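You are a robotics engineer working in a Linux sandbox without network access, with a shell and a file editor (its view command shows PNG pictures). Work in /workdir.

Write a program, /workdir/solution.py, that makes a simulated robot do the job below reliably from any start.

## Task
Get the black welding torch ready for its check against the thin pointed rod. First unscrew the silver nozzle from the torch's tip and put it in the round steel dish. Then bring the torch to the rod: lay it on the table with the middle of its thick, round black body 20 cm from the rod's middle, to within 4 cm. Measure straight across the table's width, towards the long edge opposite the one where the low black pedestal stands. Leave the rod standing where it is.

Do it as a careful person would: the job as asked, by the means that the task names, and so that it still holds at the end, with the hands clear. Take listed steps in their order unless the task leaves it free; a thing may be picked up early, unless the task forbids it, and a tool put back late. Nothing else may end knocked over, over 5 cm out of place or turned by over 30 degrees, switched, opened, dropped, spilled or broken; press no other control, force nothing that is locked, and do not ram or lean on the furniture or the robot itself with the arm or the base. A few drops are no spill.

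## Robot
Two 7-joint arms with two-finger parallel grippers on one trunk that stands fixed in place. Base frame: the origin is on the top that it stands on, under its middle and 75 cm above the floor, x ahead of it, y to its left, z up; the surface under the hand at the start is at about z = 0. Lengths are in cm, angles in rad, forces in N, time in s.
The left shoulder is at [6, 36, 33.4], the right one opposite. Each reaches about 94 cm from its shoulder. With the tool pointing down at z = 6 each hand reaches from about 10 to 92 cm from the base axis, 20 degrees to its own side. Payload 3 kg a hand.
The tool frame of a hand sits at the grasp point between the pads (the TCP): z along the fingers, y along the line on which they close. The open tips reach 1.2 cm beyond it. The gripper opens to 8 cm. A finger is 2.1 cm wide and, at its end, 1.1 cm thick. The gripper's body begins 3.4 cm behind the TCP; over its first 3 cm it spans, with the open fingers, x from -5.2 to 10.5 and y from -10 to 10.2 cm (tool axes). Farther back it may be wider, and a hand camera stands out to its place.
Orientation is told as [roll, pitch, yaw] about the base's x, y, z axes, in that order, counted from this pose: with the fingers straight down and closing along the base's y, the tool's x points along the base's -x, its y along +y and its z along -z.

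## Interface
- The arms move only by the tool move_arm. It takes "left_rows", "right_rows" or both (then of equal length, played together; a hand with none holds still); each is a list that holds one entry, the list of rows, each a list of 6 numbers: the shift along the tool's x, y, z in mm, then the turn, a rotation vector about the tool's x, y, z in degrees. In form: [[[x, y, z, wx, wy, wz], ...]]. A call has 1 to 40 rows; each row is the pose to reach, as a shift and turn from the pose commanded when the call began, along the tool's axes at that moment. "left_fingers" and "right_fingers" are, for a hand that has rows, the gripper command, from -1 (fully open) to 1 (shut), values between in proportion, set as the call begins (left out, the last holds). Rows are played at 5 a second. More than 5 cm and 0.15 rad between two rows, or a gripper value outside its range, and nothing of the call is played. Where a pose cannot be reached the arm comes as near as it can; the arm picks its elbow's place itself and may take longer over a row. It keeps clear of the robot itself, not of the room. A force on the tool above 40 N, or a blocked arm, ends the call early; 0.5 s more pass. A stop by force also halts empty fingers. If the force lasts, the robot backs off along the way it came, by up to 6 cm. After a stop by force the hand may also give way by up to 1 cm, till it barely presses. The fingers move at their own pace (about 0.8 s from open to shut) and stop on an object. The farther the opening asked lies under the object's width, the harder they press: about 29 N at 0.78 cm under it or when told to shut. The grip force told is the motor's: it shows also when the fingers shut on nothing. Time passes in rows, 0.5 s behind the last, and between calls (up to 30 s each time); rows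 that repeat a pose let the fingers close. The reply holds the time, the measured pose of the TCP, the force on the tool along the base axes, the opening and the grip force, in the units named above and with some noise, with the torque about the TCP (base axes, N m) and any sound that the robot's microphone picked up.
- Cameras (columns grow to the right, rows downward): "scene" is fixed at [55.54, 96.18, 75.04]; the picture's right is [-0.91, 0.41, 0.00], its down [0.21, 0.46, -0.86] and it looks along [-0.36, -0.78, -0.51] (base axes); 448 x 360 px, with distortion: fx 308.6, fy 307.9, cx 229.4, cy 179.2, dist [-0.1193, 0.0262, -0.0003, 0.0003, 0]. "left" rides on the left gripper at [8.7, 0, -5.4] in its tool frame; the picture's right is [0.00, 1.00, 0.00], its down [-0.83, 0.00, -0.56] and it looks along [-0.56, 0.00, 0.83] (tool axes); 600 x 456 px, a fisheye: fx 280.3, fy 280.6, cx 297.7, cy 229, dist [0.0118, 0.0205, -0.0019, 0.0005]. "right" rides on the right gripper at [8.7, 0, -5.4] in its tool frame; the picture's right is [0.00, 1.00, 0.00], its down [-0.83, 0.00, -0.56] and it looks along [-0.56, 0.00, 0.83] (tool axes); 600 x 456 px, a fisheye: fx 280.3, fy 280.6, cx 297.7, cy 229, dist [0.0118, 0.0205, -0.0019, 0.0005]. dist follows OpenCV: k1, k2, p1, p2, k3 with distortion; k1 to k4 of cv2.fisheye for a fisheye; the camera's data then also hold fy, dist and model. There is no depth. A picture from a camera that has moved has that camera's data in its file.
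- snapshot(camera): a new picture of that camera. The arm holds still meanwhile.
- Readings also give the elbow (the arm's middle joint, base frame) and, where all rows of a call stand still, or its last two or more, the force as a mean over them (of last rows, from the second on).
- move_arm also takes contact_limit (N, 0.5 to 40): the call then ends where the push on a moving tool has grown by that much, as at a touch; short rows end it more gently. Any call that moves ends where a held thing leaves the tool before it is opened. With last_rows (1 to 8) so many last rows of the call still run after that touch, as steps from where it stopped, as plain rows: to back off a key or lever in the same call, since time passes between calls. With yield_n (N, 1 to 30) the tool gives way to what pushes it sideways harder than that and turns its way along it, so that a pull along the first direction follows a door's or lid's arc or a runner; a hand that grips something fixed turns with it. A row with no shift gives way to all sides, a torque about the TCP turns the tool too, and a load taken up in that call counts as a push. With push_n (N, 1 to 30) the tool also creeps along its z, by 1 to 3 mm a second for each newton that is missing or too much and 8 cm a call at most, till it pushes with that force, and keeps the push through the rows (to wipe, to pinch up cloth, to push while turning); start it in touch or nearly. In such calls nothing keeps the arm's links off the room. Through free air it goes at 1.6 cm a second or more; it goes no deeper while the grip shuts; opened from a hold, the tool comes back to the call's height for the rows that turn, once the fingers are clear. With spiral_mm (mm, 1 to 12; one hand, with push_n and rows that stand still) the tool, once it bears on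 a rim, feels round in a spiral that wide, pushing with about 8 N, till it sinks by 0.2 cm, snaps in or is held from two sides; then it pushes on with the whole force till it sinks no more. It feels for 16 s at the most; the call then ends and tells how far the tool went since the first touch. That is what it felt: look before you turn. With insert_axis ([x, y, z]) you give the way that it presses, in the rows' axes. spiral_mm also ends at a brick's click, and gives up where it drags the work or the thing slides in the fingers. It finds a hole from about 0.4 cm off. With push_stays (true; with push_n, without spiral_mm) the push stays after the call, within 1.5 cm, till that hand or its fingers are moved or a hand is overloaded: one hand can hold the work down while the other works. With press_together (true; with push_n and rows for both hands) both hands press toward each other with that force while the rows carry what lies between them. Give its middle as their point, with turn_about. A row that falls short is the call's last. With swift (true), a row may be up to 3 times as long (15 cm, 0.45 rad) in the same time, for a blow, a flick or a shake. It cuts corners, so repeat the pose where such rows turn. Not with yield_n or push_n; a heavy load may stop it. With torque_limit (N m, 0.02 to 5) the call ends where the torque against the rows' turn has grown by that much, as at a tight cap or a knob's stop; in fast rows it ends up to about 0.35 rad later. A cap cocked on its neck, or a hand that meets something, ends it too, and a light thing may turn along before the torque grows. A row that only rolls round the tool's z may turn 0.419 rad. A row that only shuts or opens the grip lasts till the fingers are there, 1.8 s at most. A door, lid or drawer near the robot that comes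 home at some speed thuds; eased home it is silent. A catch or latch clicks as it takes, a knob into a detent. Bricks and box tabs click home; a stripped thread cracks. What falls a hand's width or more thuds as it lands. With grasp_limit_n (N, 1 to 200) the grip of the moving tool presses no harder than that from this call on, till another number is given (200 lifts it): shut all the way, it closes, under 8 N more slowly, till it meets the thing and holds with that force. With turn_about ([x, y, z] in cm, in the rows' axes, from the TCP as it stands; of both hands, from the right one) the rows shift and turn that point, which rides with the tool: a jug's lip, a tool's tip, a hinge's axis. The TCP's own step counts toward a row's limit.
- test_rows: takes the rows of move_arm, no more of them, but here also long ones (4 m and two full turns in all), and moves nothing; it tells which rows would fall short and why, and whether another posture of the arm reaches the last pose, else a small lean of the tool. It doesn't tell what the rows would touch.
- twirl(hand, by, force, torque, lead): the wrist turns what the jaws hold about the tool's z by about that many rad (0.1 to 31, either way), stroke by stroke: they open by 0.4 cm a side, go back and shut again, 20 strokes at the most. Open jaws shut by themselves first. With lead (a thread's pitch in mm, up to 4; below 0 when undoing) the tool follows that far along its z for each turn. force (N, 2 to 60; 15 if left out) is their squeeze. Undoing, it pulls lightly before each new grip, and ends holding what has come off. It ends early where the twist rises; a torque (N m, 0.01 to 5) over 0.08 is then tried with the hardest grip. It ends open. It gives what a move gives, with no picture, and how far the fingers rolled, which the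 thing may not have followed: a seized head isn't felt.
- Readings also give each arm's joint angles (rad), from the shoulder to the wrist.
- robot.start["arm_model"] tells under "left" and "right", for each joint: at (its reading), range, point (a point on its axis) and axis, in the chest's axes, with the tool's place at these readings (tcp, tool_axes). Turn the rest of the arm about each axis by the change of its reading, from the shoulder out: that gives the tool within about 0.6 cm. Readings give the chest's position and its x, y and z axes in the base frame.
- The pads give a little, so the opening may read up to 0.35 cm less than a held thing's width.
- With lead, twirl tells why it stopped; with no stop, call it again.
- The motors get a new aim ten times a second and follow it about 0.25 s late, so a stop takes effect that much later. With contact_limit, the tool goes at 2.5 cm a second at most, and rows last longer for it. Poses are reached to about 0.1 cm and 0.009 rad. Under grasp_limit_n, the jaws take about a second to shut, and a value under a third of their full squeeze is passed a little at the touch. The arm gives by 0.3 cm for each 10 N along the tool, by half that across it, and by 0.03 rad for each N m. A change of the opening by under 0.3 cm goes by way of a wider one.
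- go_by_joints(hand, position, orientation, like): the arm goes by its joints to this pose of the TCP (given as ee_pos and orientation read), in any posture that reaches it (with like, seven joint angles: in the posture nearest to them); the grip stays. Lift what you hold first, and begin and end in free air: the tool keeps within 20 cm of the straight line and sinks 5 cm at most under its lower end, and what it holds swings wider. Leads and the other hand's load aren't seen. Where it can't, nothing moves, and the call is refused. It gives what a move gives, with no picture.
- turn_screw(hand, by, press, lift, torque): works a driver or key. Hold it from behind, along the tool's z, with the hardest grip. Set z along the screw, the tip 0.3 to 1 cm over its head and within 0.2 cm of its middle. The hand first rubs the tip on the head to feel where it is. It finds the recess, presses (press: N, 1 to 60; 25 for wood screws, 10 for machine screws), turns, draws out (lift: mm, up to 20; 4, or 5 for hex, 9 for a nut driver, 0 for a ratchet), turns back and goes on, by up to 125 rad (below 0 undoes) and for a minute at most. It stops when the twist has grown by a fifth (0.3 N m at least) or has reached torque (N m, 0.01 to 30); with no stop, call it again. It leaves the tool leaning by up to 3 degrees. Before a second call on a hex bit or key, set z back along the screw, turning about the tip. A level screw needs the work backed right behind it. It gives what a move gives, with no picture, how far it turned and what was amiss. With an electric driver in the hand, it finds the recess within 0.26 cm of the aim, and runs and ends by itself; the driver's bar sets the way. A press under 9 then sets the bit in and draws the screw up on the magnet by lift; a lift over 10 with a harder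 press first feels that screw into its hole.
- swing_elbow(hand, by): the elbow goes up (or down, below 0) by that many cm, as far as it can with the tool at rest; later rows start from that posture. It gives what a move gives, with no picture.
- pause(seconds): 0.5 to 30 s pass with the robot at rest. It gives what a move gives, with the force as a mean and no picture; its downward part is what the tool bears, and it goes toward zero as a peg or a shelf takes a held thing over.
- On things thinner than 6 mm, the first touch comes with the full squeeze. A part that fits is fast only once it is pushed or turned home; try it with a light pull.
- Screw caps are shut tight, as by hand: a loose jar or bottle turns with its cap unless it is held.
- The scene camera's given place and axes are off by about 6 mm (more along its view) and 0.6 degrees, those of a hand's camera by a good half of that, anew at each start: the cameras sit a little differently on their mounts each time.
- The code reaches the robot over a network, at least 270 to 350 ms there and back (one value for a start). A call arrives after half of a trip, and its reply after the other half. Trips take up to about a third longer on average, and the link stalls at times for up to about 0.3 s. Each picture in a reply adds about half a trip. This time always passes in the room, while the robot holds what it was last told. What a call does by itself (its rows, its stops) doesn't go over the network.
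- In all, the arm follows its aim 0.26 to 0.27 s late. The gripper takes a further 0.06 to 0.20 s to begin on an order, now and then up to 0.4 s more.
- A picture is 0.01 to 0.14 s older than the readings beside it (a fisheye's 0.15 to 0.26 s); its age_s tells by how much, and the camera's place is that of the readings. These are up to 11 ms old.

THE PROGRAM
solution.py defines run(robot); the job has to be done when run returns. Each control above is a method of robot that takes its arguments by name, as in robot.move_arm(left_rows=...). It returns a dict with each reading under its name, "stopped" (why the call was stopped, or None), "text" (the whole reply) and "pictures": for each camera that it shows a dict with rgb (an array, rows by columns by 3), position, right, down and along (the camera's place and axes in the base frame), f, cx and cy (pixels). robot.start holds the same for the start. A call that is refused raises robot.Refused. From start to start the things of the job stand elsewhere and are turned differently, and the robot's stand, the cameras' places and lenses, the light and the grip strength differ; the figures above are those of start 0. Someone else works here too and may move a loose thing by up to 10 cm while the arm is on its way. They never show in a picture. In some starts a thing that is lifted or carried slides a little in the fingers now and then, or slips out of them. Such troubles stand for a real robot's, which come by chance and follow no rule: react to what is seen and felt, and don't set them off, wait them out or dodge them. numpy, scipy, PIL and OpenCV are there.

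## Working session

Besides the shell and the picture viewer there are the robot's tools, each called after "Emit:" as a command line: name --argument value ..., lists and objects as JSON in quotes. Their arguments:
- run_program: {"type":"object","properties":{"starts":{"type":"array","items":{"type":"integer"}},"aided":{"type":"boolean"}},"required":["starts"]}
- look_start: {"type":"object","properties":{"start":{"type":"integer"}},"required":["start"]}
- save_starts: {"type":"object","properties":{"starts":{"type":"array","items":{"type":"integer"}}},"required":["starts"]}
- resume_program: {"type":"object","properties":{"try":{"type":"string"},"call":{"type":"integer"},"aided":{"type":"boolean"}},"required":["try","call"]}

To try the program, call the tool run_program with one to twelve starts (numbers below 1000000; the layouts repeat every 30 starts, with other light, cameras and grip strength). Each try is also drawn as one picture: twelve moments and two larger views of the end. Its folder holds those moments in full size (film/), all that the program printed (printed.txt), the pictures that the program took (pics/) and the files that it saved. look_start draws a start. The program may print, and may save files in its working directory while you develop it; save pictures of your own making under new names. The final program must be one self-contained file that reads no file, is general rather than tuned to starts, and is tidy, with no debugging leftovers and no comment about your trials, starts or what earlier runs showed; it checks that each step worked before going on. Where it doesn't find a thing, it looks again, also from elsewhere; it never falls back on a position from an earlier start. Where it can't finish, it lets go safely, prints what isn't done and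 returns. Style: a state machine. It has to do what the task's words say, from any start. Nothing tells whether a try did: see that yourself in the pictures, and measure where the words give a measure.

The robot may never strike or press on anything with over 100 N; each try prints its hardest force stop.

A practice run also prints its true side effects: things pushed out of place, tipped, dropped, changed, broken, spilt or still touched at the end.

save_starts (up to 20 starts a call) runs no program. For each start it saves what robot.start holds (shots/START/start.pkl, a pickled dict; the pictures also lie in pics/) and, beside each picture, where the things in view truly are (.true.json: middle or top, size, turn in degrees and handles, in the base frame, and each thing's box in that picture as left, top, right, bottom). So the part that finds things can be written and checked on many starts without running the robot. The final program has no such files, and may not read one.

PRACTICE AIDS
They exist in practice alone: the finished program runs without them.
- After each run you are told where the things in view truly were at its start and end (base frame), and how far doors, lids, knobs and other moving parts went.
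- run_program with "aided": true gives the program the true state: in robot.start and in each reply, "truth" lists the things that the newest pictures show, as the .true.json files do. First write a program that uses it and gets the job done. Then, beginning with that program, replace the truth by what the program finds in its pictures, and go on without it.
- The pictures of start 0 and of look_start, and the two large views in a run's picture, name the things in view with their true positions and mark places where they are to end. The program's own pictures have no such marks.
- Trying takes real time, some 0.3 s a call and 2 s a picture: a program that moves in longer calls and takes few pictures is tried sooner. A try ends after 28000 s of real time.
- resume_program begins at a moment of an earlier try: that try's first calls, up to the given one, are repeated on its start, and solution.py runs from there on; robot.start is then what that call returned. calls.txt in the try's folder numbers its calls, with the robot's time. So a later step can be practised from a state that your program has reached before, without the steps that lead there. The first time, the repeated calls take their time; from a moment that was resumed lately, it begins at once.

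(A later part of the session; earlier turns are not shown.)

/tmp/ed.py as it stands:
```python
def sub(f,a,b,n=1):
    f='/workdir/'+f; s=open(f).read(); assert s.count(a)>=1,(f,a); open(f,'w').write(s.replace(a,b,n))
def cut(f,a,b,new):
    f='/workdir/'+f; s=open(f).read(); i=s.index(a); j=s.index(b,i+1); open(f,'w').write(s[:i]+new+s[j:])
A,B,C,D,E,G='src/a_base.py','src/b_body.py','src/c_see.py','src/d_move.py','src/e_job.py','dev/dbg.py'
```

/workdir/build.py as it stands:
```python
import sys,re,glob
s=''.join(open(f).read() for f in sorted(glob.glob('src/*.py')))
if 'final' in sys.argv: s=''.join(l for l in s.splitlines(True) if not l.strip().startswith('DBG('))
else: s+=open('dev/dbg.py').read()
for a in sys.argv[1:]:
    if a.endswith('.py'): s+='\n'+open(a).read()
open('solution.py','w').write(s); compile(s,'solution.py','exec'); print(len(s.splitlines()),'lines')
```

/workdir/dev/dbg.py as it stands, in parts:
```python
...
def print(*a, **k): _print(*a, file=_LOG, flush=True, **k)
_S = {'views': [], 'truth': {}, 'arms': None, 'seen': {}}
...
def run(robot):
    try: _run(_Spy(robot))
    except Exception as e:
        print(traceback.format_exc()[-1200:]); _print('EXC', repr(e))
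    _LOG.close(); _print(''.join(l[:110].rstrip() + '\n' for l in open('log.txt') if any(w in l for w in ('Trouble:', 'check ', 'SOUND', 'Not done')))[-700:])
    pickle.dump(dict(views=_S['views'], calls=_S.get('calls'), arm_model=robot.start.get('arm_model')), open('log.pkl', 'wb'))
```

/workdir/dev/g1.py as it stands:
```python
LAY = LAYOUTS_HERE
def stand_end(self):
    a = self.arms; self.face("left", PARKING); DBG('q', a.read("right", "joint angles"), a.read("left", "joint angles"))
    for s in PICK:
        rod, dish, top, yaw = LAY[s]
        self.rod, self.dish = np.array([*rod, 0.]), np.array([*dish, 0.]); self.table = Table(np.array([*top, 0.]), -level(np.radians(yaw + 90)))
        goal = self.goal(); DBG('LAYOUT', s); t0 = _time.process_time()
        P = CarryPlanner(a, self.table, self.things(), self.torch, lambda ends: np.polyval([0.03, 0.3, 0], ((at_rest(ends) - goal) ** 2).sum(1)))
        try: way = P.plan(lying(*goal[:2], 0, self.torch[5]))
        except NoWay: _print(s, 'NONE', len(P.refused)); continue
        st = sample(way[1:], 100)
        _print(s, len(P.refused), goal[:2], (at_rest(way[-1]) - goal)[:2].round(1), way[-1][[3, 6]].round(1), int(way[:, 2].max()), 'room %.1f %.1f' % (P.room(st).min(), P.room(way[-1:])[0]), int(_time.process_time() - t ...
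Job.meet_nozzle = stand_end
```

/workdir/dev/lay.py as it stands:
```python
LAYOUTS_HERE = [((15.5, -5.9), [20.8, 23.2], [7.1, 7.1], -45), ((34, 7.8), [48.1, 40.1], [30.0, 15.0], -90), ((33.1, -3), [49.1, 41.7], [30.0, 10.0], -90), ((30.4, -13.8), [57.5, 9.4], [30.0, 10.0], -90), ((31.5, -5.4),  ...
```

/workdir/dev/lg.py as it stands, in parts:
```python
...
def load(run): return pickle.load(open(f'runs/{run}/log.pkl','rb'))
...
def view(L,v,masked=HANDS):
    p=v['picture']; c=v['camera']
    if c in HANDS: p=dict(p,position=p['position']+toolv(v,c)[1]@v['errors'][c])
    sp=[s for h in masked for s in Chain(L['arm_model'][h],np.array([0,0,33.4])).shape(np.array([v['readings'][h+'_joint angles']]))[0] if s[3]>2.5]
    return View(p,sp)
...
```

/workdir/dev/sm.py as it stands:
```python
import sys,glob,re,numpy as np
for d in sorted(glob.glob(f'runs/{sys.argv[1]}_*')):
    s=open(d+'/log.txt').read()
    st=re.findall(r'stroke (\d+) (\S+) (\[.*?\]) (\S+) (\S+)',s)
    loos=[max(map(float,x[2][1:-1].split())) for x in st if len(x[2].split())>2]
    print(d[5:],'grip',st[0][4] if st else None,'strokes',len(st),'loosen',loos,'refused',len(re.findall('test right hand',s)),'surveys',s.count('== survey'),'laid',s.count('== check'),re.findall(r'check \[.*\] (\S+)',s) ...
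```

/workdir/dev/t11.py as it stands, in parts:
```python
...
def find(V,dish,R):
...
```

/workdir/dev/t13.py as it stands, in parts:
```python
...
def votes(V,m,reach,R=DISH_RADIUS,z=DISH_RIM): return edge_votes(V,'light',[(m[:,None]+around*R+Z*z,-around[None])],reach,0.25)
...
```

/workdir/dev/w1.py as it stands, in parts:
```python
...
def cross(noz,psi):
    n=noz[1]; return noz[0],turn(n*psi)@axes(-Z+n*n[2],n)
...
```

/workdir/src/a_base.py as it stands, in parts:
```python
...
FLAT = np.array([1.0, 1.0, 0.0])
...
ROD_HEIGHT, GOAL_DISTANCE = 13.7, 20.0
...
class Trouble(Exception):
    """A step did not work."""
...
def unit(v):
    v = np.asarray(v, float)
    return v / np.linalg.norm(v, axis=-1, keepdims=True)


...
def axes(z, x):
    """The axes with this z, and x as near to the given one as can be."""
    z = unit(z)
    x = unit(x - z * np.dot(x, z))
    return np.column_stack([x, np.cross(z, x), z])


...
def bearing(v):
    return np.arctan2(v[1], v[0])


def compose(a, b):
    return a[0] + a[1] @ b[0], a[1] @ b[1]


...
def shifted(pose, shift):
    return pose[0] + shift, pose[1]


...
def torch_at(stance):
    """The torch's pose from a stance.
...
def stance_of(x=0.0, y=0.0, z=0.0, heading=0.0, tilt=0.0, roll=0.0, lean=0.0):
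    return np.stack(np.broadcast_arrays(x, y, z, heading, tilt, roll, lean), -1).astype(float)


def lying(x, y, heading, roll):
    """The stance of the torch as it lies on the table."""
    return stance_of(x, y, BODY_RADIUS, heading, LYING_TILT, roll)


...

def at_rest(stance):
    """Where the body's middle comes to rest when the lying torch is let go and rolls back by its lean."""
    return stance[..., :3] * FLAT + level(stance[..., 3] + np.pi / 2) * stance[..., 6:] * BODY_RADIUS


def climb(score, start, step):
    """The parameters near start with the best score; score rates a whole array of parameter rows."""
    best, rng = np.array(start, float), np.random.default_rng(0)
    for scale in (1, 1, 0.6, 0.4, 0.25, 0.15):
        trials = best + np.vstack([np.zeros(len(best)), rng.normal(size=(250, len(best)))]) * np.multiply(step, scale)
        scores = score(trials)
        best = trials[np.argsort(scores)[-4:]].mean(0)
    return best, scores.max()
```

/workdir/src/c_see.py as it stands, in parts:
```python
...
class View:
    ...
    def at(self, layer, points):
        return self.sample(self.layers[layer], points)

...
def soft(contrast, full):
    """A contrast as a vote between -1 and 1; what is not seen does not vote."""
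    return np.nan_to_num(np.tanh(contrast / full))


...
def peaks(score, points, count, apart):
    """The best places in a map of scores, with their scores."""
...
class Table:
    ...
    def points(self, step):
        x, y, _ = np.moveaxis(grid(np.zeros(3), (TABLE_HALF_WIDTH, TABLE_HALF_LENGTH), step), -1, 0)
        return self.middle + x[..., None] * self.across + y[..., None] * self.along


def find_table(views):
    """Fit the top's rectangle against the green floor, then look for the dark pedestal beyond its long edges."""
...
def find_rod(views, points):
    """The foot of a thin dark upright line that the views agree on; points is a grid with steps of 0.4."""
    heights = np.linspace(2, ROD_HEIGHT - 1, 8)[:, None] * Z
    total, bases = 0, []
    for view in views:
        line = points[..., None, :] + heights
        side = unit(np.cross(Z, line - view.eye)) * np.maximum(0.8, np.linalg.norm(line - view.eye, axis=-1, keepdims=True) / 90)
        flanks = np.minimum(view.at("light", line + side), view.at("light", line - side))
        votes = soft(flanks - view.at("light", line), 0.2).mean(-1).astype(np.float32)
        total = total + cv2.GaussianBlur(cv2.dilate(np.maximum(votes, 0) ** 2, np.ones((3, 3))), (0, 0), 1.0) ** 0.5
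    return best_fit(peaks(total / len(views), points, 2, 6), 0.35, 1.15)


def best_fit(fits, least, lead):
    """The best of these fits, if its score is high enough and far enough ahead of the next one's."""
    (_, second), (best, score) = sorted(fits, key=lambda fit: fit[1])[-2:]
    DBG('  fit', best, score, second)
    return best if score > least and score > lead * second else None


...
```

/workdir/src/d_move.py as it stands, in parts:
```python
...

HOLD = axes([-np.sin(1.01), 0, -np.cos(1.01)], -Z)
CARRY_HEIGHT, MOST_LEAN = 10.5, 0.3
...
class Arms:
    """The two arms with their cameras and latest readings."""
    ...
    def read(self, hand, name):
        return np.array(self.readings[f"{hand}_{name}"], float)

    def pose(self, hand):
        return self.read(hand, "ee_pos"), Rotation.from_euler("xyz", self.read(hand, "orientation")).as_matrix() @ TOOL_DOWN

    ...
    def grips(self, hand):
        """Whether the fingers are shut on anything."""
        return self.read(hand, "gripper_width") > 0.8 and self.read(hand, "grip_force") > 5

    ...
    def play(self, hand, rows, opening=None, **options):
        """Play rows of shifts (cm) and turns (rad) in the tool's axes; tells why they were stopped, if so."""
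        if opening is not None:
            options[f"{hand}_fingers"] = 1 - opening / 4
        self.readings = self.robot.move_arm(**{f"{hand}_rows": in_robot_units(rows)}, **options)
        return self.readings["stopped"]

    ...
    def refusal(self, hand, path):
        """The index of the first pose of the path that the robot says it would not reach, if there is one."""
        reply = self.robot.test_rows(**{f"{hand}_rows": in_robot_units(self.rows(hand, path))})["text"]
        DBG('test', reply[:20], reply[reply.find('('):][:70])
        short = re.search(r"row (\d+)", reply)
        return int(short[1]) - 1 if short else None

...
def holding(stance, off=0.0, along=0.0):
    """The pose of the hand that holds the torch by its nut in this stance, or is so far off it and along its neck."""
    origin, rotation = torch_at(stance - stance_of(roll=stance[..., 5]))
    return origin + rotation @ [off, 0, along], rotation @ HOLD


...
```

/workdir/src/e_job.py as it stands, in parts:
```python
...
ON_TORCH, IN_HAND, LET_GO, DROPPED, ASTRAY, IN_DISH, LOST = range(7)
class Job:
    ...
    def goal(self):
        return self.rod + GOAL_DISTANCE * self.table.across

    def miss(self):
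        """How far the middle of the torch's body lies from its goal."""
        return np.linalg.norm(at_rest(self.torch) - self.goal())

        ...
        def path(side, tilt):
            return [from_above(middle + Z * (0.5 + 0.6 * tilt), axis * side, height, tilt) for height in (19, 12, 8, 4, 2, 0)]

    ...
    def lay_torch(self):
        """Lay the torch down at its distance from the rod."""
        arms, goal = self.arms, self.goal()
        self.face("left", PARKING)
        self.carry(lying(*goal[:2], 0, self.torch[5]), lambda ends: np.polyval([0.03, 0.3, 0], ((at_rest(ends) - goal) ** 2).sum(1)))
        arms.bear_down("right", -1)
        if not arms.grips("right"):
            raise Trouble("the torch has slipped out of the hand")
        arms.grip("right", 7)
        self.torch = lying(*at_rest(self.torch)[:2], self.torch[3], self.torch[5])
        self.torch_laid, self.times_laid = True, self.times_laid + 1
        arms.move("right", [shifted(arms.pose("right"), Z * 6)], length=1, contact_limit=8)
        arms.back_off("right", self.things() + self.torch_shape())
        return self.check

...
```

View /workdir/v/a.png

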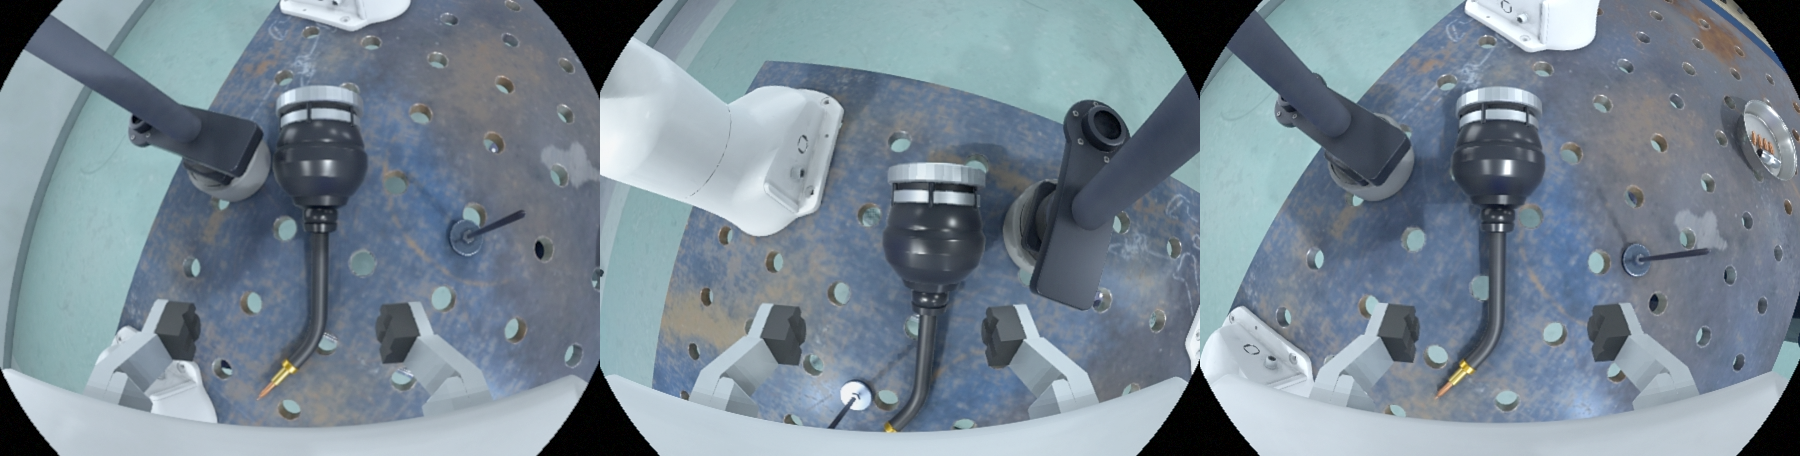

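```bash
cd /workdir && cat > dev/t14.py <<'EOF'
exec(open('dev/lg.py').read())
def DBG(*a): pass
import re
def rodtrue(L):
    for v in L['views']:
        for t in v['truth'] or []:
            if t['name']=='thin pointed rod': return np.array(t['centre'])*FLAT
if __name__=='__main__':
  for run in sorted(glob.glob('runs/06[68]_*')):
    L=load(run[5:]); t=rodtrue(L)
    sv=[v for v in L['views'] if v['state']=='survey']
    o=[]
    for k in range(0,len(sv),5):
        vs=[view(L,v) for v in sv[k:k+5]]
        if k==0: T=find_table(vs); o.append('across %.1f'%np.degrees(bearing(-T.across)))
        r=find_rod(vs,T.points(0.4)); r2=find_rod([v for v in vs if v.picture['model']=='fisheye'],T.points(0.4))
        o.append((None if r is None else (r-t)[:2].round(1).tolist(),None if r2 is None else (r2-t)[:2].round(1).tolist()))
        if k>=5: break
    print(run[5:],*o)
EOF
python3 dev/t14.py
```

```text
066_start300 across 44.0 ([-0.4, 0.2], [-0.1, -0.1]) ([-0.4, 0.2], [-0.1, -0.1])
066_start305 across 0.0 ([0.1, -0.3], [0.1, -0.3]) ([0.1, -0.3], [0.1, 0.1])
066_start306 across 0.0 ([-0.1, -0.3], [-0.1, -0.3]) ([-0.1, -0.3], [-0.1, 0.1])
066_start313 across 0.0 ([0.2, -0.4], [0.2, 0.0]) ([0.2, 0.0], [0.2, 0.0])
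066_start322 across 0.0 ([0.0, -0.4], [0.0, -0.4]) ([0.4, 0.0], [0.0, -0.4])
066_start329 across 0.0 ([-0.1, 0.3], [-0.1, -0.1]) ([-0.1, 0.3], [-0.1, -0.1])
068_start331 across 0.0 ([-0.2, -0.8], [0.2, -0.4]) ([-0.2, -1.2], [0.2, -0.4])
068_start332 across 0.0 ([-0.1, -0.2], [-0.1, -0.2]) ([-0.1, -0.6], [-0.1, -0.6])
068_start333 across 0.0 ([-0.2, 0.0], [-0.2, 0.0]) ([-0.2, 0.0], [-0.2, 0.0])
068_start334 across 0.0 ([-0.1, -0.2], [-0.1, -0.2]) ([0.3, 0.2], [-0.1, -0.2])
068_start335 across 0.0 ([-0.3, -0.5], [-0.3, -0.1]) ([-0.3, -0.9], [-0.3, -0.5])
068_start336 across 0.0 ([-0.1, -0.5], [-0.1, -0.1]) ([0.3, -0.5], [0.3, -0.5])
068_start337 across 0.0 ([-0.1, -0.4], [-0.1, 0.0]) ([-0.1, -0.4], [-0.1, -0.4])
068_start338 across 0.0 ([0.0, -0.3], [0.0, 0.1]) ([0.0, -0.3], [0.0, 0.1])
068_start339 across 0.0 ([0.0, -0.2], [0.0, -0.2]) ([0.0, -0.6], [0.0, -0.2])
068_start340 across 0.0 ([-0.1, -0.2], [-0.1, -0.2]) ([-0.1, -0.6], [-0.1, -0.2])
068_start341 across 0.0 ([-0.2, -0.5], [-0.2, -0.1]) ([0.2, -0.5], [-0.2, -0.5])
068_start342 across 0.0 ([0.0, -0.1], [0.0, -0.1]) ([0.0, -0.1], [0.0, -0.1])
```

```bash
cd /workdir && cat > /tmp/o.py <<'EOF'
import re,glob,numpy as np
for d in sorted(glob.glob('runs/06[68]_*')):
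    s=open(d+'/log.txt').read()
    if '== check' not in s: continue
    a,b=s.split('== check',1)
    t=re.findall(r'bear \[.*?\] \[(.*?)\]',a)[-1]
    m=re.search(r'sight \[(.*?)\] (\S+) moved \[(.*?)\]',b); st=np.array(m[1].split(),float); mv=np.array(m[3].split(),float)
    e=np.array(re.findall(r'carry \[\[.*?\]\] \[(.*?)\]',a)[-1].split(),float)
    side=np.array([-np.sin(st[3]),np.cos(st[3])]); al=np.array([np.cos(st[3]),np.sin(st[3])])
    tr=re.findall(r'TRUE welding torch \[(.*?)\] (\S+) (\S+)',s)[-1]
    print(d[9:],'lean %.2f'%e[6],'moved vs predicted: side %.1f along %.1f'%(mv[:2]@side,mv[:2]@al),'predicted roll-back %.1f'%(e[6]*4.9),'tilt',tr[2],'score',m[2])
EOF
python3 /tmp/o.py
```

```text
start300 lean 0.00 moved vs predicted: side -0.8 along -0.3 predicted roll-back 0.0 tilt 92 score 0.69
start313 lean -0.28 moved vs predicted: side 0.7 along 0.5 predicted roll-back -1.4 tilt 92 score 0.53
start322 lean -0.10 moved vs predicted: side -0.3 along -0.3 predicted roll-back -0.5 tilt 92 score 0.71
start329 lean 0.00 moved vs predicted: side 0.2 along -0.2 predicted roll-back 0.0 tilt 92 score 0.69
start331 lean 0.00 moved vs predicted: side 0.2 along 0.2 predicted roll-back 0.0 tilt 92 score 0.65
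start332 lean 0.00 moved vs predicted: side -0.2 along -0.3 predicted roll-back 0.0 tilt 92 score 0.65
start333 lean 0.00 moved vs predicted: side -0.2 along -0.2 predicted roll-back 0.0 tilt 92 score 0.71
start334 lean 0.00 moved vs predicted: side -0.2 along -0.9 predicted roll-back 0.0 tilt 92 score 0.67
start335 lean -0.30 moved vs predicted: side 1.7 along 0.4 predicted roll-back -1.5 tilt 82 score 0.52
start336 lean -0.27 moved vs predicted: side 1.9 along -0.2 predicted roll-back -1.3 tilt 82 score 0.54
start337 lean -0.02 moved vs predicted: side -0.0 along 0.1 predicted roll-back -0.1 tilt 92 score 0.63
start338 lean 0.00 moved vs predicted: side 0.2 along 0.5 predicted roll-back 0.0 tilt 92 score 0.6
start339 lean 0.00 moved vs predicted: side -0.1 along -0.1 predicted roll-back 0.0 tilt 92 score 0.82
start340 lean 0.00 moved vs predicted: side -0.2 along -0.4 predicted roll-back 0.0 tilt 92 score 0.67
start341 lean 0.00 moved vs predicted: side -0.0 along -0.3 predicted roll-back 0.0 tilt 92 score 0.7
start342 lean -0.17 moved vs predicted: side 1.7 along 0.4 predicted roll-back -0.8 tilt 82 score 0.48
```

```bash
cd /workdir && cat > /tmp/e4.py <<'EOF'
exec(open('/tmp/ed.py').read())
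cut(A,'def at_rest(stance):','def climb(','')
sub(E,'np.linalg.norm(at_rest(self.torch) - self.goal())','np.linalg.norm(self.torch[:2] - self.goal()[:2])')
sub(E,'((at_rest(ends) - goal) ** 2).sum(1)','((ends[:, :2] - goal[:2]) ** 2).sum(1)')
sub(E,'lying(*at_rest(self.torch)[:2], self.torch[3], self.torch[5])','lying(*self.torch[[0, 1, 3, 5]])')
cut(C,'    heights = np.linspace(2, ROD_HEIGHT','def best_fit','''    def votes(view, feet, full):
        line = feet[..., None, :] + np.linspace(2, ROD_HEIGHT - 1, 8)[:, None] * Z
        side = unit(np.cross(Z, line - view.eye)) * np.maximum(0.8, np.linalg.norm(line - view.eye, axis=-1, keepdims=True) / 90)
        flanks = np.minimum(view.at("light", line + side), view.at("light", line - side))
        return soft(flanks - view.at("light", line), full).mean(-1).astype(np.float32)

    maps = [cv2.GaussianBlur(cv2.dilate(votes(view, points, 0.2).clip(0) ** 2, np.ones((3, 3))), (0, 0), 1.0) ** 0.5 for view in views]
    foot = best_fit(peaks(np.mean(maps, 0), points, 2, 6), 0.35, 1.15)
    if foot is None:
        return None
    near_views = [view for view in views if view.picture["model"] == "fisheye"]
    return climb(lambda feet: sum(votes(view, feet, 1.0) for view in near_views), foot, FLAT * 0.3)[0]


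''')
EOF
python3 /tmp/e4.py; sed -i 's/((at_rest(ends) - goal) \*\* 2)/((ends[:, :2] - goal[:2]) ** 2)/; s/(at_rest(way\[-1\]) - goal)/(way[-1][:3] - goal)/' dev/g1.py; grep -n at_rest src/*; sed -i 's/; r2=.*$//; s/o.append((None if r is None.*/o.append(None if r is None else (r-t)[:2].round(1).tolist())/' dev/t14.py; cat >> dev/t14.py <<'EOF'
    cv=[view(L,v) for v in L['views'] if v['state']=='check'][:3]
    if cv: r=find_rod(cv,T.points(0.4)); print('     check',None if r is None else (r-t)[:2].round(1).tolist())
EOF
python3 dev/t14.py | paste - - | cut -c1-120
```

```text
066_start300 across 44.0 [-0.2, -0.1] [-0.2, -0.1]	     check [0.0, 0.1]
066_start305 across 0.0 [-0.1, -0.3] [0.1, -0.1]	066_start306 across 0.0 [-0.1, -0.2] [-0.1, -0.1]
066_start313 across 0.0 [0.1, 0.0] [0.1, 0.1]	     check [-0.1, -0.2]
066_start322 across 0.0 [-0.2, -0.4] [-0.2, -0.4]	     check [0.3, -0.1]
066_start329 across 0.0 [0.1, 0.2] [-0.0, 0.1]	     check [0.6, 1.4]
068_start331 across 0.0 [0.0, -0.4] [0.1, -0.3]	     check [0.2, 0.2]
068_start332 across 0.0 [-0.0, -0.2] [0.0, -0.4]	     check [0.0, -0.3]
068_start333 across 0.0 [-0.2, -0.1] [-0.2, -0.0]	     check [-0.2, -0.1]
068_start334 across 0.0 [-0.1, -0.2] [0.0, -0.1]	     check [0.0, -0.1]
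068_start335 across 0.0 [-0.1, 0.1] [-0.3, -0.2]	     check [-0.6, -0.6]
068_start336 across 0.0 [0.0, -0.4] [0.1, -0.4]	     check [0.6, 0.9]
068_start337 across 0.0 [-0.1, -0.2] [-0.1, -0.2]	     check [-0.0, 0.2]
068_start338 across 0.0 [-0.1, -0.0] [-0.1, -0.1]	     check [-0.1, -0.2]
068_start339 across 0.0 [0.0, -0.1] [0.1, -0.0]	     check None
068_start340 across 0.0 [-0.0, -0.1] [-0.0, -0.3]	     check [-0.0, -0.3]
068_start341 across 0.0 [-0.2, 0.0] [-0.0, -0.2]	     check [0.1, -0.4]
068_start342 across 0.0 [-0.1, -0.1] [-0.1, -0.3]	     check [0.1, -0.2]
```

```bash
cd /workdir && python3 build.py && grep -i -E "Trouble|stop |SOUND" runs/054_start11/log.txt | cut -c1-200 | head
```

```text
1370 lines
    stop 21 move_arm stopped in row 15 (right hand): the force on the tool changed by as much as was asked; the
    stop 38 move_arm stopped in row 2 (left hand): the torque grew by the amount asked; the commanded pose is n
    stop 79 move_arm stopped in row 4 (left hand): the force on the tool changed by as much as was asked; the c
    stop 84 move_arm stopped in row 4 (left hand): the force on the tool changed by as much as was asked; the c
    stop 89 move_arm stopped in row 4 (left hand): the force on the tool changed by as much as was asked; the c
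    stop 114 move_arm stopped in row 23 (right hand): the held thing left the tool; the commanded pose is now th
    SOUND 114 heard: thud
  TROUBLE the right arm was stopped: stopped in row 23 (right hand): the held thing left the tool; the commanded pose is now the measured one
    raise Trouble(f"the {hand} arm was stopped: {stopped}")
<run_path>.Trouble: the right arm was stopped: stopped in row 23 (right hand): the held thing left the tool; the commanded pose is now the measured one
```

Emit:
run_program --starts '[11,8,203,335]' --aided true

```text
start 11: the program ran to its end; ended at 339 s after 147 calls; force stops 0; side effects: none; picture: runs/069_start11/film.png
truly, at the start (base frame, cm): welding torch middle [51.9, -31.4, 3.9], turned -19.0 degrees; gas nozzle middle [47.4, -15.9, 1.1], turned -19.0 degrees; steel parts dish middle [50.8, 13.8, 2.1], turned -68.0 degrees; welding table top top [30.0, 5.0, 0.0], turned -90.0 degrees; contact tip middle [53.2, 14.8, 1.7], turned 37.0 degrees; contact tip middle [51.6, 14.1, 1.7], turned 32.0 degrees; contact tip middle [50.1, 13.5, 1.7], turned 27.0 degrees; contact tip middle [48.5, 12.8, 1.7], turned 22.0 degrees; thin pointed rod middle [37.6, -1.1, 6.9], turned -78.0 degrees
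truly, at the end (base frame, cm): welding torch middle [23.2, 6.3, 3.8], turned -55.0 degrees; gas nozzle middle [52.0, 11.1, 2.4], turned -65.0 degrees; steel parts dish middle [50.8, 13.8, 2.1], turned -68.0 degrees; welding table top top [30.0, 5.0, 0.0], turned -90.0 degrees; thin pointed rod middle [37.6, -1.1, 6.9], turned -78.0 degrees; contact tip middle [48.5, 12.8, 1.7], turned 22.0 degrees; contact tip middle [50.1, 13.5, 1.7], turned 27.0 degrees; contact tip middle [51.6, 14.1, 1.7], turned 32.0 degrees; contact tip middle [53.2, 14.8, 1.7], turned 37.0 degrees
== check call 144 t 337.1
    check [17.77 -1.14  4.9   1.32  1.76  1.42  0.  ] [37.84 -1.52  0.  ] 0.05

start 8: the program ran to its end; ended at 330 s after 140 calls; force stops 0; side effects: none; picture: runs/069_start8/film.png
truly, at the start (base frame, cm): welding torch middle [51.9, -21.4, 3.9], turned -19.0 degrees; gas nozzle middle [47.4, -5.9, 1.1], turned -19.0 degrees; steel parts dish middle [42.9, 43.0, 2.1], turned 178.0 degrees; welding table top top [30.0, 15.0, 0.0], turned -90.0 degrees; thin pointed rod middle [31.0, -11.7, 6.9], turned -78.0 degrees; contact tip middle [42.8, 40.4, 1.7], turned -77.0 degrees; contact tip middle [42.9, 42.1, 1.7], turned -82.0 degrees; contact tip middle [42.9, 43.8, 1.7], turned -87.0 degrees; contact tip middle [43.0, 45.5, 1.7], turned -92.0 degrees
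truly, at the end (base frame, cm): welding torch middle [19.2, -7.8, 3.8], turned -83.0 degrees; gas nozzle middle [46.0, 43.2, 2.4], turned -6.0 degrees; steel parts dish middle [42.9, 43.0, 2.1], turned 178.0 degrees; welding table top top [30.0, 15.0, 0.0], turned -90.0 degrees; thin pointed rod middle [31.0, -11.7, 6.9], turned -78.0 degrees; contact tip middle [42.8, 40.4, 1.7], turned -77.0 degrees; contact tip middle [42.9, 42.1, 1.7], turned -82.0 degrees; contact tip middle [42.9, 43.8, 1.7], turned -87.0 degrees; contact tip middle [43.0, 45.5, 1.7], turned -92.0 degrees
== check call 137 t 327.8
    check [ 11.22 -11.66   4.9    0.92   1.76   1.42   0.  ] [ 30.66 -11.92   0.  ] 0.44

start 203: the program ran to its end; ended at 398 s after 174 calls; force stops 0; side effects: none; picture: runs/069_start203/film.png
truly, at the start (base frame, cm): welding torch middle [51.9, -21.4, 3.9], turned -19.0 degrees; gas nozzle middle [47.4, -5.9, 1.1], turned -19.0 degrees; steel parts dish middle [52.6, 44.2, 2.1], turned 24.0 degrees; welding table top top [30.0, 15.0, 0.0], turned -90.0 degrees; thin pointed rod middle [41.8, 9.3, 6.9], turned -78.0 degrees; contact tip middle [53.6, 41.9, 1.7], turned 114.0 degrees; contact tip middle [52.9, 43.5, 1.7], turned 119.0 degrees
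truly, at the end (base frame, cm): welding torch middle [22.5, 0.3, 3.8], turned 166.0 degrees; gas nozzle middle [55.7, 45.8, 2.4], turned 0.0 degrees; steel parts dish middle [52.6, 44.2, 2.1], turned 23.0 degrees; welding table top top [30.0, 15.0, 0.0], turned -90.0 degrees; thin pointed rod middle [41.8, 9.3, 6.9], turned -78.0 degrees; contact tip middle [52.9, 43.5, 1.7], turned 118.0 degrees; contact tip middle [53.6, 41.9, 1.7], turned 113.0 degrees; contact tip middle [52.3, 45.0, 1.7], turned 123.0 degrees; contact tip middle [51.6, 46.6, 1.7], turned 128.0 degrees
Trouble: the right hand missed the torch's nut
== check call 171 t 396.3
    check [21.83  9.4   4.9  -1.1   1.76  1.42  0.  ] [41.96  9.37  0.  ] 0.23

start 335: the program ran to its end; ended at 327 s after 140 calls; force stops 0; side effects: none; picture: runs/069_start335/film.png
truly, at the start (base frame, cm): welding torch middle [51.9, -21.4, 3.9], turned -19.0 degrees; gas nozzle middle [47.4, -5.9, 1.1], turned -19.0 degrees; steel parts dish middle [57.5, 8.6, 2.1], turned -80.0 degrees; welding table top top [30.0, 15.0, 0.0], turned -90.0 degrees; contact tip middle [55.0, 8.2, 1.7], turned 10.0 degrees; contact tip middle [56.7, 8.5, 1.7], turned 15.0 degrees; contact tip middle [58.4, 8.8, 1.7], turned 20.0 degrees; contact tip middle [60.1, 9.1, 1.7], turned 25.0 degrees; thin pointed rod middle [29.7, 2.1, 6.9], turned -78.0 degrees
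truly, at the end (base frame, cm): welding torch middle [11.2, -6.3, 3.8], turned 156.0 degrees; gas nozzle middle [58.4, 5.7, 2.4], turned -77.0 degrees; steel parts dish middle [57.5, 8.6, 2.1], turned -80.0 degrees; welding table top top [30.0, 15.0, 0.0], turned -90.0 degrees; thin pointed rod middle [29.7, 2.1, 6.9], turned -78.0 degrees
== check call 137 t 324.8
    check [12.1   2.73  4.9  -1.37  1.76  1.42  0.  ] [29.39  2.01  0.  ] 2.9
```

```bash
cd /workdir && grep -B8 -A22 "Trouble:" runs/069_start203/log.txt | cut -c1-170; grep -E "lifted|carried|touched" runs/069_start{11,8}/log.txt | cut -c10-
```

```text
      fit [ 51.86 -30.4    4.9    1.97   1.76   1.42   0.  ] 0.63 0.3
== take_torch call 9 t 10.7
    reach left 6 margin 0.91 room 19.0 [-0.13  0.24  0.31  1.48  0.1   1.96  0.19] [-0.4  -0.04  0.16  1.97  0.27  2.04 -0.44]
    reach right 0 margin 0.45 room 11.3 [-0.06  0.24  0.23  1.48  0.12  1.97  0.18] [-0.38  0.08  1.13  2.38 -0.83  1.21 -0.71]
    sight [ 52.08 -30.79   4.9    1.96   1.76   1.42   0.  ] 0.64 moved [ 0.22 -0.39  0.   -0.  ]
    sight [ 52.09 -30.73   4.9    1.96   1.76   1.42   0.  ] 0.53 moved [ 0.01  0.06  0.   -0.  ]
    at nut [ 0.04 -0.04  0.08] [0.4 0.4 0.1]
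    shut [-0.25  2.06 -0.49] 5.33 24.6
Trouble: the right hand missed the torch's nut
== recover call 17 t 33.9
    back off right [1.8, 1.3, 2.3, 6.2]
    test every row is in reac h
== survey call 21 t 47.8
    reach left 6 margin 0.49 room 7.4 [-0.38 -0.04  0.13  1.97  0.27  2.04 -0.44] [-0.51 -0.74  0.7   2.39  0.57  1.61 -0.07]
    reach right 6 margin 0.49 room 7.8 [-0.47 -0.02  1.06  2.45 -0.84  1.07 -0.82] [-0.48 -0.72  0.68  2.39  0.56  1.6  -0.05]
    reach left 6 margin 1.16 room 15.6 [-0.53 -0.75  0.71  2.39  0.58  1.62 -0.08] [-0.31  0.27  0.53  1.48  0.06  1.96  0.23]
    reach right 6 margin 1.16 room 17.3 [-0.42 -0.7   0.65  2.4   0.53  1.58 -0.02] [-0.25  0.26  0.46  1.48  0.08  1.96  0.22]
      fit [41.8  9.2  0. ] 0.9 0.21
      fit [52.67 44.25  0.  ] 0.65 0.17
      fit [ 51.86 -30.4    4.9    1.96   1.76   1.42   0.  ] 0.61 0.29
== take_torch call 30 t 60.5
    reach left 6 margin 0.91 room 19.0 [-0.32  0.27  0.55  1.48  0.06  1.96  0.23] [-0.59 -0.04  0.34  1.97  0.28  2.04 -0.45]
    reach right 0 margin 0.45 room 11.3 [-0.25  0.26  0.45  1.48  0.08  1.97  0.21] [-0.28  0.07  1.03  2.37 -0.82  1.21 -0.72]
    sight [ 52.13 -30.78   4.9    1.96   1.76   1.42   0.  ] 0.66 moved [ 0.26 -0.38  0.   -0.  ]
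    sight [ 52.09 -30.73   4.9    1.96   1.76   1.42   0.  ] 0.56 moved [-0.03  0.05  0.   -0.  ]
    at nut [-0.12  0.02 -0.08] [ 0.1 -0.7 -0.2]
    shut [-2.3   0.65 -2.53] 3.62 24.9
== stand_torch call 38 t 83.0
    carry [[48.4, -27.1, 12.4, 2.0, 1.5], [49.8, -24.2, 12.4, 1.6, 0.8], [48.7, -18.7, 10.8, 1.6, 0.0]] [ 48.02 -18.95   6.65   1.51   0.     1.42   0.  ] score -2.57 310
    test every row is in reac h
    lifted [ -0.5  -0.9 -13. ] [-0.04 -0.59 -0.01] 3.62
start11/log.txt:    lifted [  0.3  -0.2 -13.1] [-0.01 -0.63  0.03] 3.6
start11/log.txt:    carried [ -0.5   0.4 -13.8] [-0.1   0.02  0.01] 3.6
start11/log.txt:    touched [ 0.02  0.02 -0.05] [  0.3  -0.8 -12.2] 3.6
start11/log.txt:    lifted [  0.   -0.1 -12.6] [-0.04  0.    0.01] 3.6
start11/log.txt:    carried [ -0.4  -0.2 -11.9] [ 0.02 -0.69 -0.03] 3.6
start11/log.txt:    touched [0.06 0.08 0.1 ] [ -0.6   1.7 -10.3] 3.6
start8/log.txt:    lifted [ -0.6  -0.1 -13.5] [-0.03 -0.6  -0.  ] 3.63
start8/log.txt:    carried [ -0.5   0.  -13.7] [ 0.02 -0.04  0.05] 3.61
start8/log.txt:    touched [-0.09  0.13 -0.08] [ -1.1   0.5 -12.6] 3.61
start8/log.txt:    lifted [  0.3  -1.1 -12.1] [ 0.   -0.02  0.04] 3.62
start8/log.txt:    carried [  0.8   0.1 -12.1] [ 0.02 -0.73  0.02] 3.63
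start8/log.txt:    touched [0.05 0.02 0.75] [  0.1   0.1 -10.5] 3.63
```

```bash
cd /workdir && grep -h "shut \[" runs/06[689]*/log.txt | awk '{print $(NF-1)}' | sort | uniq -c | tr '\n' ';'; echo; grep -h -m1 -A0 "sight" runs/06[689]*/log.txt | cut -c1-50 | sort | head -30; cat > dev/f4.py <<'EOF'
# deliberate drops; MODES is a list of (state, kind, share); one is picked by the start's dish position
import hashlib
_move, _reach = Arms.move, Arms.reach
_F = {}
def _drop(a, hand):
    a.play(hand, np.zeros((4, 6)), 8); a.play(hand, np.zeros((5, 6)), 0); _F['done'] = True
    print('   DROPPED BY TEST', a.pose(hand)[0])
    raise Trouble("test drop")
def move(a, hand, path, **o):
    m = _F.get('mode')
    if m and not _F.get('done') and _S['state'] == m[0] and m[1] == hand and a.grips(hand):
        if hand == 'right' and not o:
            _move(a, hand, path[:max(1, int(len(path) * m[2]))]); _drop(a, hand)
        if hand == 'left' and m[0] == 'place_nozzle':
            _move(a, hand, path[:m[2]]) if m[2] else 0; _drop(a, hand)
        if hand == 'left' and m[0] == 'unscrew' and not o.get('angle') and not o.get('contact_limit'):
            _move(a, hand, path) if m[2] else 0; _drop(a, hand)
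    return _move(a, hand, path, **o)
Arms.move = move
_run2 = run
def run(robot):
    import os
    t = [t for t in robot.start['truth'] if t['name'] == 'steel parts dish'][0]['centre']
    s = int(np.argmin([np.hypot(l[1][0] - t[0], l[1][1] - t[1]) for l in LAYOUTS_HERE]))
    _F['mode'] = MODES.get(s); print('MODE', s, _F['mode'])
    _run2(robot)
EOF
cat > dev/modes.py <<'EOF'
MODES = {14: ('stand_torch', 'right', 0.5), 15: ('unscrew', 'left', 0), 16: ('unscrew', 'left', 1), 17: ('place_nozzle', 'left', 0), 18: ('place_nozzle', 'left', 2), 19: ('lay_torch', 'right', 0.3), 20: ('lay_torch', 'right', 0.75)}
EOF
python3 build.py dev/lay.py dev/modes.py dev/f4.py
```

```text
      2 3.6;      2 3.61;      5 3.62;      4 3.63;      7 3.64;      4 3.65;      1 5.33;
    sight [ 47.1  -30.66   4.9    1.97   1.76   1.
    sight [ 47.15 -30.58   4.9    1.96   1.76   1.
    sight [ 47.15 -35.78   4.9    1.96   1.76   1.
    sight [ 51.75 -30.64   4.9    1.96   1.76   1.
    sight [ 51.77 -40.57   4.9    1.96   1.76   1.
    sight [ 51.91 -30.45   4.9    1.97   1.76   1.
    sight [ 51.99 -30.28   4.9    1.97   1.76   1.
    sight [ 52.   -30.61   4.9    1.96   1.76   1.
    sight [ 52.   -35.7    4.9    1.96   1.76   1.
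    sight [ 52.01 -30.6    4.9    1.96   1.76   1.
    sight [ 52.08 -30.79   4.9    1.96   1.76   1.
    sight [ 52.09 -30.8    4.9    1.96   1.76   1.
    sight [ 52.09 -35.43   4.9    1.97   1.76   1.
    sight [ 52.11 -35.61   4.9    1.97   1.76   1.
    sight [ 52.11 -35.71   4.9    1.97   1.76   1.
    sight [ 52.12 -40.79   4.9    1.96   1.76   1.
    sight [ 52.12 -40.85   4.9    1.96   1.76   1.
    sight [ 52.13 -30.37   4.9    1.97   1.76   1.
    sight [ 52.13 -35.74   4.9    1.96   1.76   1.
    sight [ 52.14 -35.67   4.9    1.96   1.76   1.
    sight [ 52.26 -35.61   4.9    1.96   1.76   1.
    sight [55.06 -9.49  4.9   2.75  1.76  1.42  0.
--
--
--
--
--
--
--
--
1401 lines
```

```bash
cd /workdir && cat > /tmp/e5.py <<'EOF'
exec(open('/tmp/ed.py').read())
sub(D,'HOLD = axes([-np.sin(1.01), 0, -np.cos(1.01)], -Z)','HOLD = 0.2 * Z, axes([-np.sin(1.01), 0, -np.cos(1.01)], -Z)')
sub(D,'''    origin, rotation = torch_at(stance - stance_of(roll=stance[..., 5]))
    return origin + rotation @ [off, 0, along], rotation @ HOLD''','''    return compose(torch_at(stance - stance_of(roll=stance[..., 5])), shifted(HOLD, [off, 0, along]))''')
sub(G,"if any(w in l for w in ('Trouble:', 'check ', 'SOUND', 'Not done')))[-700:]","if any(w in l for w in ('Trouble:', '  check ', 'SOUND', 'Not done', 'MODE')))[-700:]")
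sub(D,"DBG('test', reply[:20], reply[reply.find('('):][:70])","DBG('test', reply[:14], reply[reply.find('('):][:70])")
EOF
python3 /tmp/e5.py; sed -i "s/test right hand/test right hand|test left hand/" dev/sm.py; python3 build.py dev/lay.py dev/modes.py dev/f4.py
```

```text
1400 lines
```

Emit:
run_program --starts '[344,345,346,347,348,349,350]' --aided true

```text
start 344: the program ran to its end; ended at 422 s after 163 calls; force stops 0; side effects: none; picture: runs/070_start344/film.png
truly, at the start (base frame, cm): welding torch middle [51.9, -26.4, 3.9], turned -19.0 degrees; gas nozzle middle [47.4, -10.9, 1.1], turned -19.0 degrees; steel parts dish middle [52.1, 45.6, 2.1], turned 154.0 degrees; welding table top top [30.0, 10.0, 0.0], turned -90.0 degrees; contact tip middle [51.0, 43.3, 1.7], turned -101.0 degrees; thin pointed rod middle [34.1, -2.2, 6.9], turned -78.0 degrees; contact tip middle [51.7, 44.8, 1.7], turned -106.0 degrees; contact tip middle [52.5, 46.3, 1.7], turned -111.0 degrees; contact tip middle [53.2, 47.8, 1.7], turned -116.0 degrees
truly, at the end (base frame, cm): welding torch middle [19.8, 5.1, 4.6], turned -56.0 degrees; gas nozzle middle [55.7, 45.3, 2.4], turned -24.0 degrees; steel parts dish middle [52.1, 45.6, 2.1], turned 154.0 degrees; welding table top top [30.0, 10.0, 0.0], turned -90.0 degrees; thin pointed rod middle [34.1, -2.2, 6.9], turned -78.0 degrees; contact tip middle [51.0, 43.3, 1.7], turned -101.0 degrees; contact tip middle [51.7, 44.8, 1.7], turned -106.0 degrees; contact tip middle [52.5, 46.3, 1.7], turned -111.0 degrees; contact tip middle [53.2, 47.8, 1.7], turned -116.0 degrees
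MODE 14 ('stand_torch', 'right', 0.5)
Trouble: test drop
    check [14.75 -2.58  4.9   1.31  1.76  1.42  0.  ] [34.   -2.29  0.  ] 0.75

start 345: the program ran to its end; ended at 620 s after 247 calls; force stops 0; side effects: torch/cap on the floor; torch/cap was dropped, not set down; picture: runs/070_start345/film.png
truly, at the start (base frame, cm): welding torch middle [51.9, -21.4, 3.9], turned -19.0 degrees; gas nozzle middle [47.4, -5.9, 1.1], turned -19.0 degrees; steel parts dish middle [55.4, 22.9, 2.1], turned 105.0 degrees; welding table top top [30.0, 15.0, 0.0], turned -90.0 degrees; contact tip middle [57.8, 23.6, 1.7], turned -165.0 degrees; contact tip middle [56.2, 23.1, 1.7], turned -160.0 degrees; contact tip middle [54.5, 22.7, 1.7], turned -155.0 degrees; contact tip middle [52.9, 22.2, 1.7], turned -150.0 degrees; thin pointed rod middle [47.3, 11.8, 6.9], turned -78.0 degrees
truly, at the end (base frame, cm): welding torch middle [20.2, 15.1, 3.8], turned 50.0 degrees; steel parts dish middle [55.4, 22.9, 2.1], turned 105.0 degrees; welding table top top [30.0, 15.0, 0.0], turned -90.0 degrees; thin pointed rod middle [47.3, 11.8, 6.9], turned -78.0 degrees; contact tip middle [52.9, 22.2, 1.7], turned -150.0 degrees; contact tip middle [54.5, 22.7, 1.7], turned -155.0 degrees; contact tip middle [56.2, 23.1, 1.7], turned -160.0 degrees; contact tip middle [57.8, 23.6, 1.7], turned -165.0 degrees
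MODE 15 ('unscrew', 'left', 0)
    SOUND 127 heard: thud, thud, thud, thud
Trouble: test drop
Trouble: the left hand does not feel the nozzle
    check [28.78 12.03  4.9   3.16  1.76  1.42  0.  ] [47.27 12.14  0.  ] 1.62
Not done: the nozzle is not seen in the dish.

start 346: the program ran to its end; ended at 780 s after 307 calls; force stops 0; side effects: torch/cap on the floor; picture: runs/070_start346/film.png
truly, at the start (base frame, cm): welding torch middle [51.9, -31.4, 3.9], turned -19.0 degrees; gas nozzle middle [47.4, -15.9, 1.1], turned -19.0 degrees; steel parts dish middle [28.5, 28.7, 2.1], turned 125.0 degrees; welding table top top [30.0, 5.0, 0.0], turned -90.0 degrees; thin pointed rod middle [40.2, -8.2, 6.9], turned -78.0 degrees
truly, at the end (base frame, cm): welding torch middle [26.7, -2.2, 3.8], turned -64.0 degrees; gas nozzle middle [119.2, -25.3, -74.0], turned 75.0 degrees; steel parts dish middle [28.5, 28.7, 2.1], turned 125.0 degrees; welding table top top [30.0, 5.0, 0.0], turned -90.0 degrees; thin pointed rod middle [40.2, -8.2, 6.9], turned -78.0 degrees; contact tip middle [26.4, 27.2, 1.7], turned -130.0 degrees; contact tip middle [27.8, 28.2, 1.7], turned -135.0 degrees; contact tip middle [29.2, 29.2, 1.7], turned -140.0 degrees; contact tip middle [30.6, 30.1, 1.7], turned -145.0 degrees
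MODE 16 ('unscrew', 'left', 1)
Trouble: the left hand does not feel the nozzle
    SOUND 191 heard: thud, thud, thud, thud
Trouble: test drop
Trouble: the left hand does not feel the nozzle
    check [20.26 -8.61  4.9   1.16  1.76  1.42  0.  ] [39.97 -8.08  0.  ] 0.22
Not done: the nozzle is not seen in the dish.

start 347: the program ran to its end; ended at 453 s after 182 calls; force stops 0; side effects: torch/cap was dropped, not set down; picture: runs/070_start347/film.png
truly, at the start (base frame, cm): welding torch middle [51.9, -26.4, 3.9], turned -19.0 degrees; gas nozzle middle [47.4, -10.9, 1.1], turned -19.0 degrees; steel parts dish middle [45.4, 12.5, 2.1], turned -137.0 degrees; welding table top top [30.0, 10.0, 0.0], turned -90.0 degrees; contact tip middle [47.2, 10.6, 1.7], turned -32.0 degrees; contact tip middle [46.0, 11.8, 1.7], turned -37.0 degrees; contact tip middle [44.9, 13.1, 1.7], turned -42.0 degrees; contact tip middle [43.7, 14.3, 1.7], turned -47.0 degrees; thin pointed rod middle [31.6, -4.6, 6.9], turned -78.0 degrees
truly, at the end (base frame, cm): welding torch middle [19.2, -0.9, 4.6], turned -73.0 degrees; gas nozzle middle [49.2, 12.0, 2.4], turned 0.0 degrees; steel parts dish middle [45.5, 12.5, 2.1], turned -136.0 degrees; welding table top top [30.0, 10.0, 0.0], turned -90.0 degrees; thin pointed rod middle [31.6, -4.6, 6.9], turned -78.0 degrees; contact tip middle [43.7, 14.3, 1.7], turned -46.0 degrees; contact tip middle [44.7, 13.1, 1.7], turned -39.0 degrees
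MODE 17 ('place_nozzle', 'left', 0)
    SOUND 113 heard: thud
Trouble: test drop
    check [12.22 -6.9   4.9   1.03  1.76  1.42  0.  ] [31.98 -4.89  0.  ] 1.71

start 348: the program ran to its end; ended at 503 s after 200 calls; force stops 0; side effects: none; picture: runs/070_start348/film.png
truly, at the start (base frame, cm): welding torch middle [51.9, -26.4, 3.9], turned -19.0 degrees; gas nozzle middle [47.4, -10.9, 1.1], turned -19.0 degrees; steel parts dish middle [38.3, 34.1, 2.1], turned -21.0 degrees; welding table top top [30.0, 10.0, 0.0], turned -90.0 degrees; thin pointed rod middle [30.0, -3.4, 6.9], turned -78.0 degrees; contact tip middle [37.4, 31.8, 1.7], turned 69.0 degrees; contact tip middle [38.0, 33.4, 1.7], turned 74.0 degrees; contact tip middle [38.6, 34.9, 1.7], turned 79.0 degrees; contact tip middle [39.2, 36.5, 1.7], turned 84.0 degrees
truly, at the end (base frame, cm): welding torch middle [17.5, 1.9, 3.8], turned -60.0 degrees; gas nozzle middle [41.7, 34.2, 2.4], turned -30.0 degrees; steel parts dish middle [38.3, 34.1, 2.1], turned -21.0 degrees; welding table top top [30.0, 10.0, 0.0], turned -90.0 degrees; thin pointed rod middle [30.0, -3.4, 6.9], turned -78.0 degrees; contact tip middle [37.5, 31.8, 1.7], turned 68.0 degrees; contact tip middle [39.3, 36.5, 1.7], turned 84.0 degrees; contact tip middle [38.0, 33.4, 1.7], turned 73.0 degrees; contact tip middle [38.7, 34.9, 1.7], turned 79.0 degrees
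MODE 18 ('place_nozzle', 'left', 2)
    SOUND 114 heard: thud
Trouble: test drop
Trouble: the left arm was stopped: stopped in row 6 (left hand): the held thing left the tool; the commanded p
Trouble: the nozzle is not in the hand
    check [11.65 -5.17  4.9   1.25  1.76  1.42  0.  ] [29.59 -3.22  0.  ] 2.53

start 349: the program ran to its end; ended at 428 s after 184 calls; force stops 0; side effects: none; picture: runs/070_start349/film.png
truly, at the start (base frame, cm): welding torch middle [51.9, -26.4, 3.9], turned -19.0 degrees; gas nozzle middle [47.4, -10.9, 1.1], turned -19.0 degrees; steel parts dish middle [56.7, 11.9, 2.1], turned 100.0 degrees; welding table top top [30.0, 10.0, 0.0], turned -90.0 degrees; contact tip middle [55.8, 11.7, 1.7], turned -160.0 degrees; contact tip middle [57.5, 12.0, 1.7], turned -165.0 degrees; contact tip middle [54.1, 11.5, 1.7], turned -155.0 degrees; contact tip middle [59.2, 12.3, 1.7], turned -170.0 degrees; thin pointed rod middle [41.8, 6.0, 6.9], turned -78.0 degrees
truly, at the end (base frame, cm): welding torch middle [35.8, 5.5, 4.6], turned -20.0 degrees; gas nozzle middle [56.4, 15.9, 2.4], turned 100.0 degrees; steel parts dish middle [56.7, 11.9, 2.1], turned 100.0 degrees; welding table top top [30.0, 10.0, 0.0], turned -90.0 degrees
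MODE 19 ('lay_torch', 'right', 0.3)
    SOUND 145 heard: thud
Trouble: test drop
Trouble: the right arm finds no free way
Trouble: the right arm finds no free way
Trouble: the right arm finds no free way
Not done: the torch does not lie at its place by the rod.

start 350: the program ran to its end; ended at 393 s after 169 calls; force stops 0; side effects: none; picture: runs/070_start350/film.png
truly, at the start (base frame, cm): welding torch middle [51.9, -26.4, 3.9], turned -19.0 degrees; gas nozzle middle [47.4, -10.9, 1.1], turned -19.0 degrees; steel parts dish middle [44.3, 37.2, 2.1], turned 39.0 degrees; welding table top top [30.0, 10.0, 0.0], turned -90.0 degrees; contact tip middle [45.9, 35.3, 1.7], turned 129.0 degrees; contact tip middle [44.8, 36.6, 1.7], turned 134.0 degrees; contact tip middle [43.7, 37.9, 1.7], turned 139.0 degrees; contact tip middle [42.7, 39.2, 1.7], turned 144.0 degrees; thin pointed rod middle [39.1, 2.9, 6.9], turned -78.0 degrees
truly, at the end (base frame, cm): welding torch middle [21.7, 25.4, 5.4], turned -44.0 degrees; gas nozzle middle [46.0, 39.6, 2.4], turned 40.0 degrees; steel parts dish middle [44.3, 37.2, 2.1], turned 39.0 degrees; welding table top top [30.0, 10.0, 0.0], turned -90.0 degrees; contact tip middle [42.7, 39.2, 1.7], turned 144.0 degrees; contact tip middle [43.7, 37.9, 1.7], turned 139.0 degrees; contact tip middle [44.8, 36.6, 1.7], turned 134.0 degrees; contact tip middle [45.9, 35.3, 1.7], turned 129.0 degrees
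MODE 20 ('lay_torch', 'right', 0.75)
    SOUND 130 heard: thud
Trouble: test drop
Trouble: the right arm finds no free way
Trouble: the right arm finds no free way
Trouble: the right arm finds no free way
Not done: the torch does not lie at its place by the rod.
```

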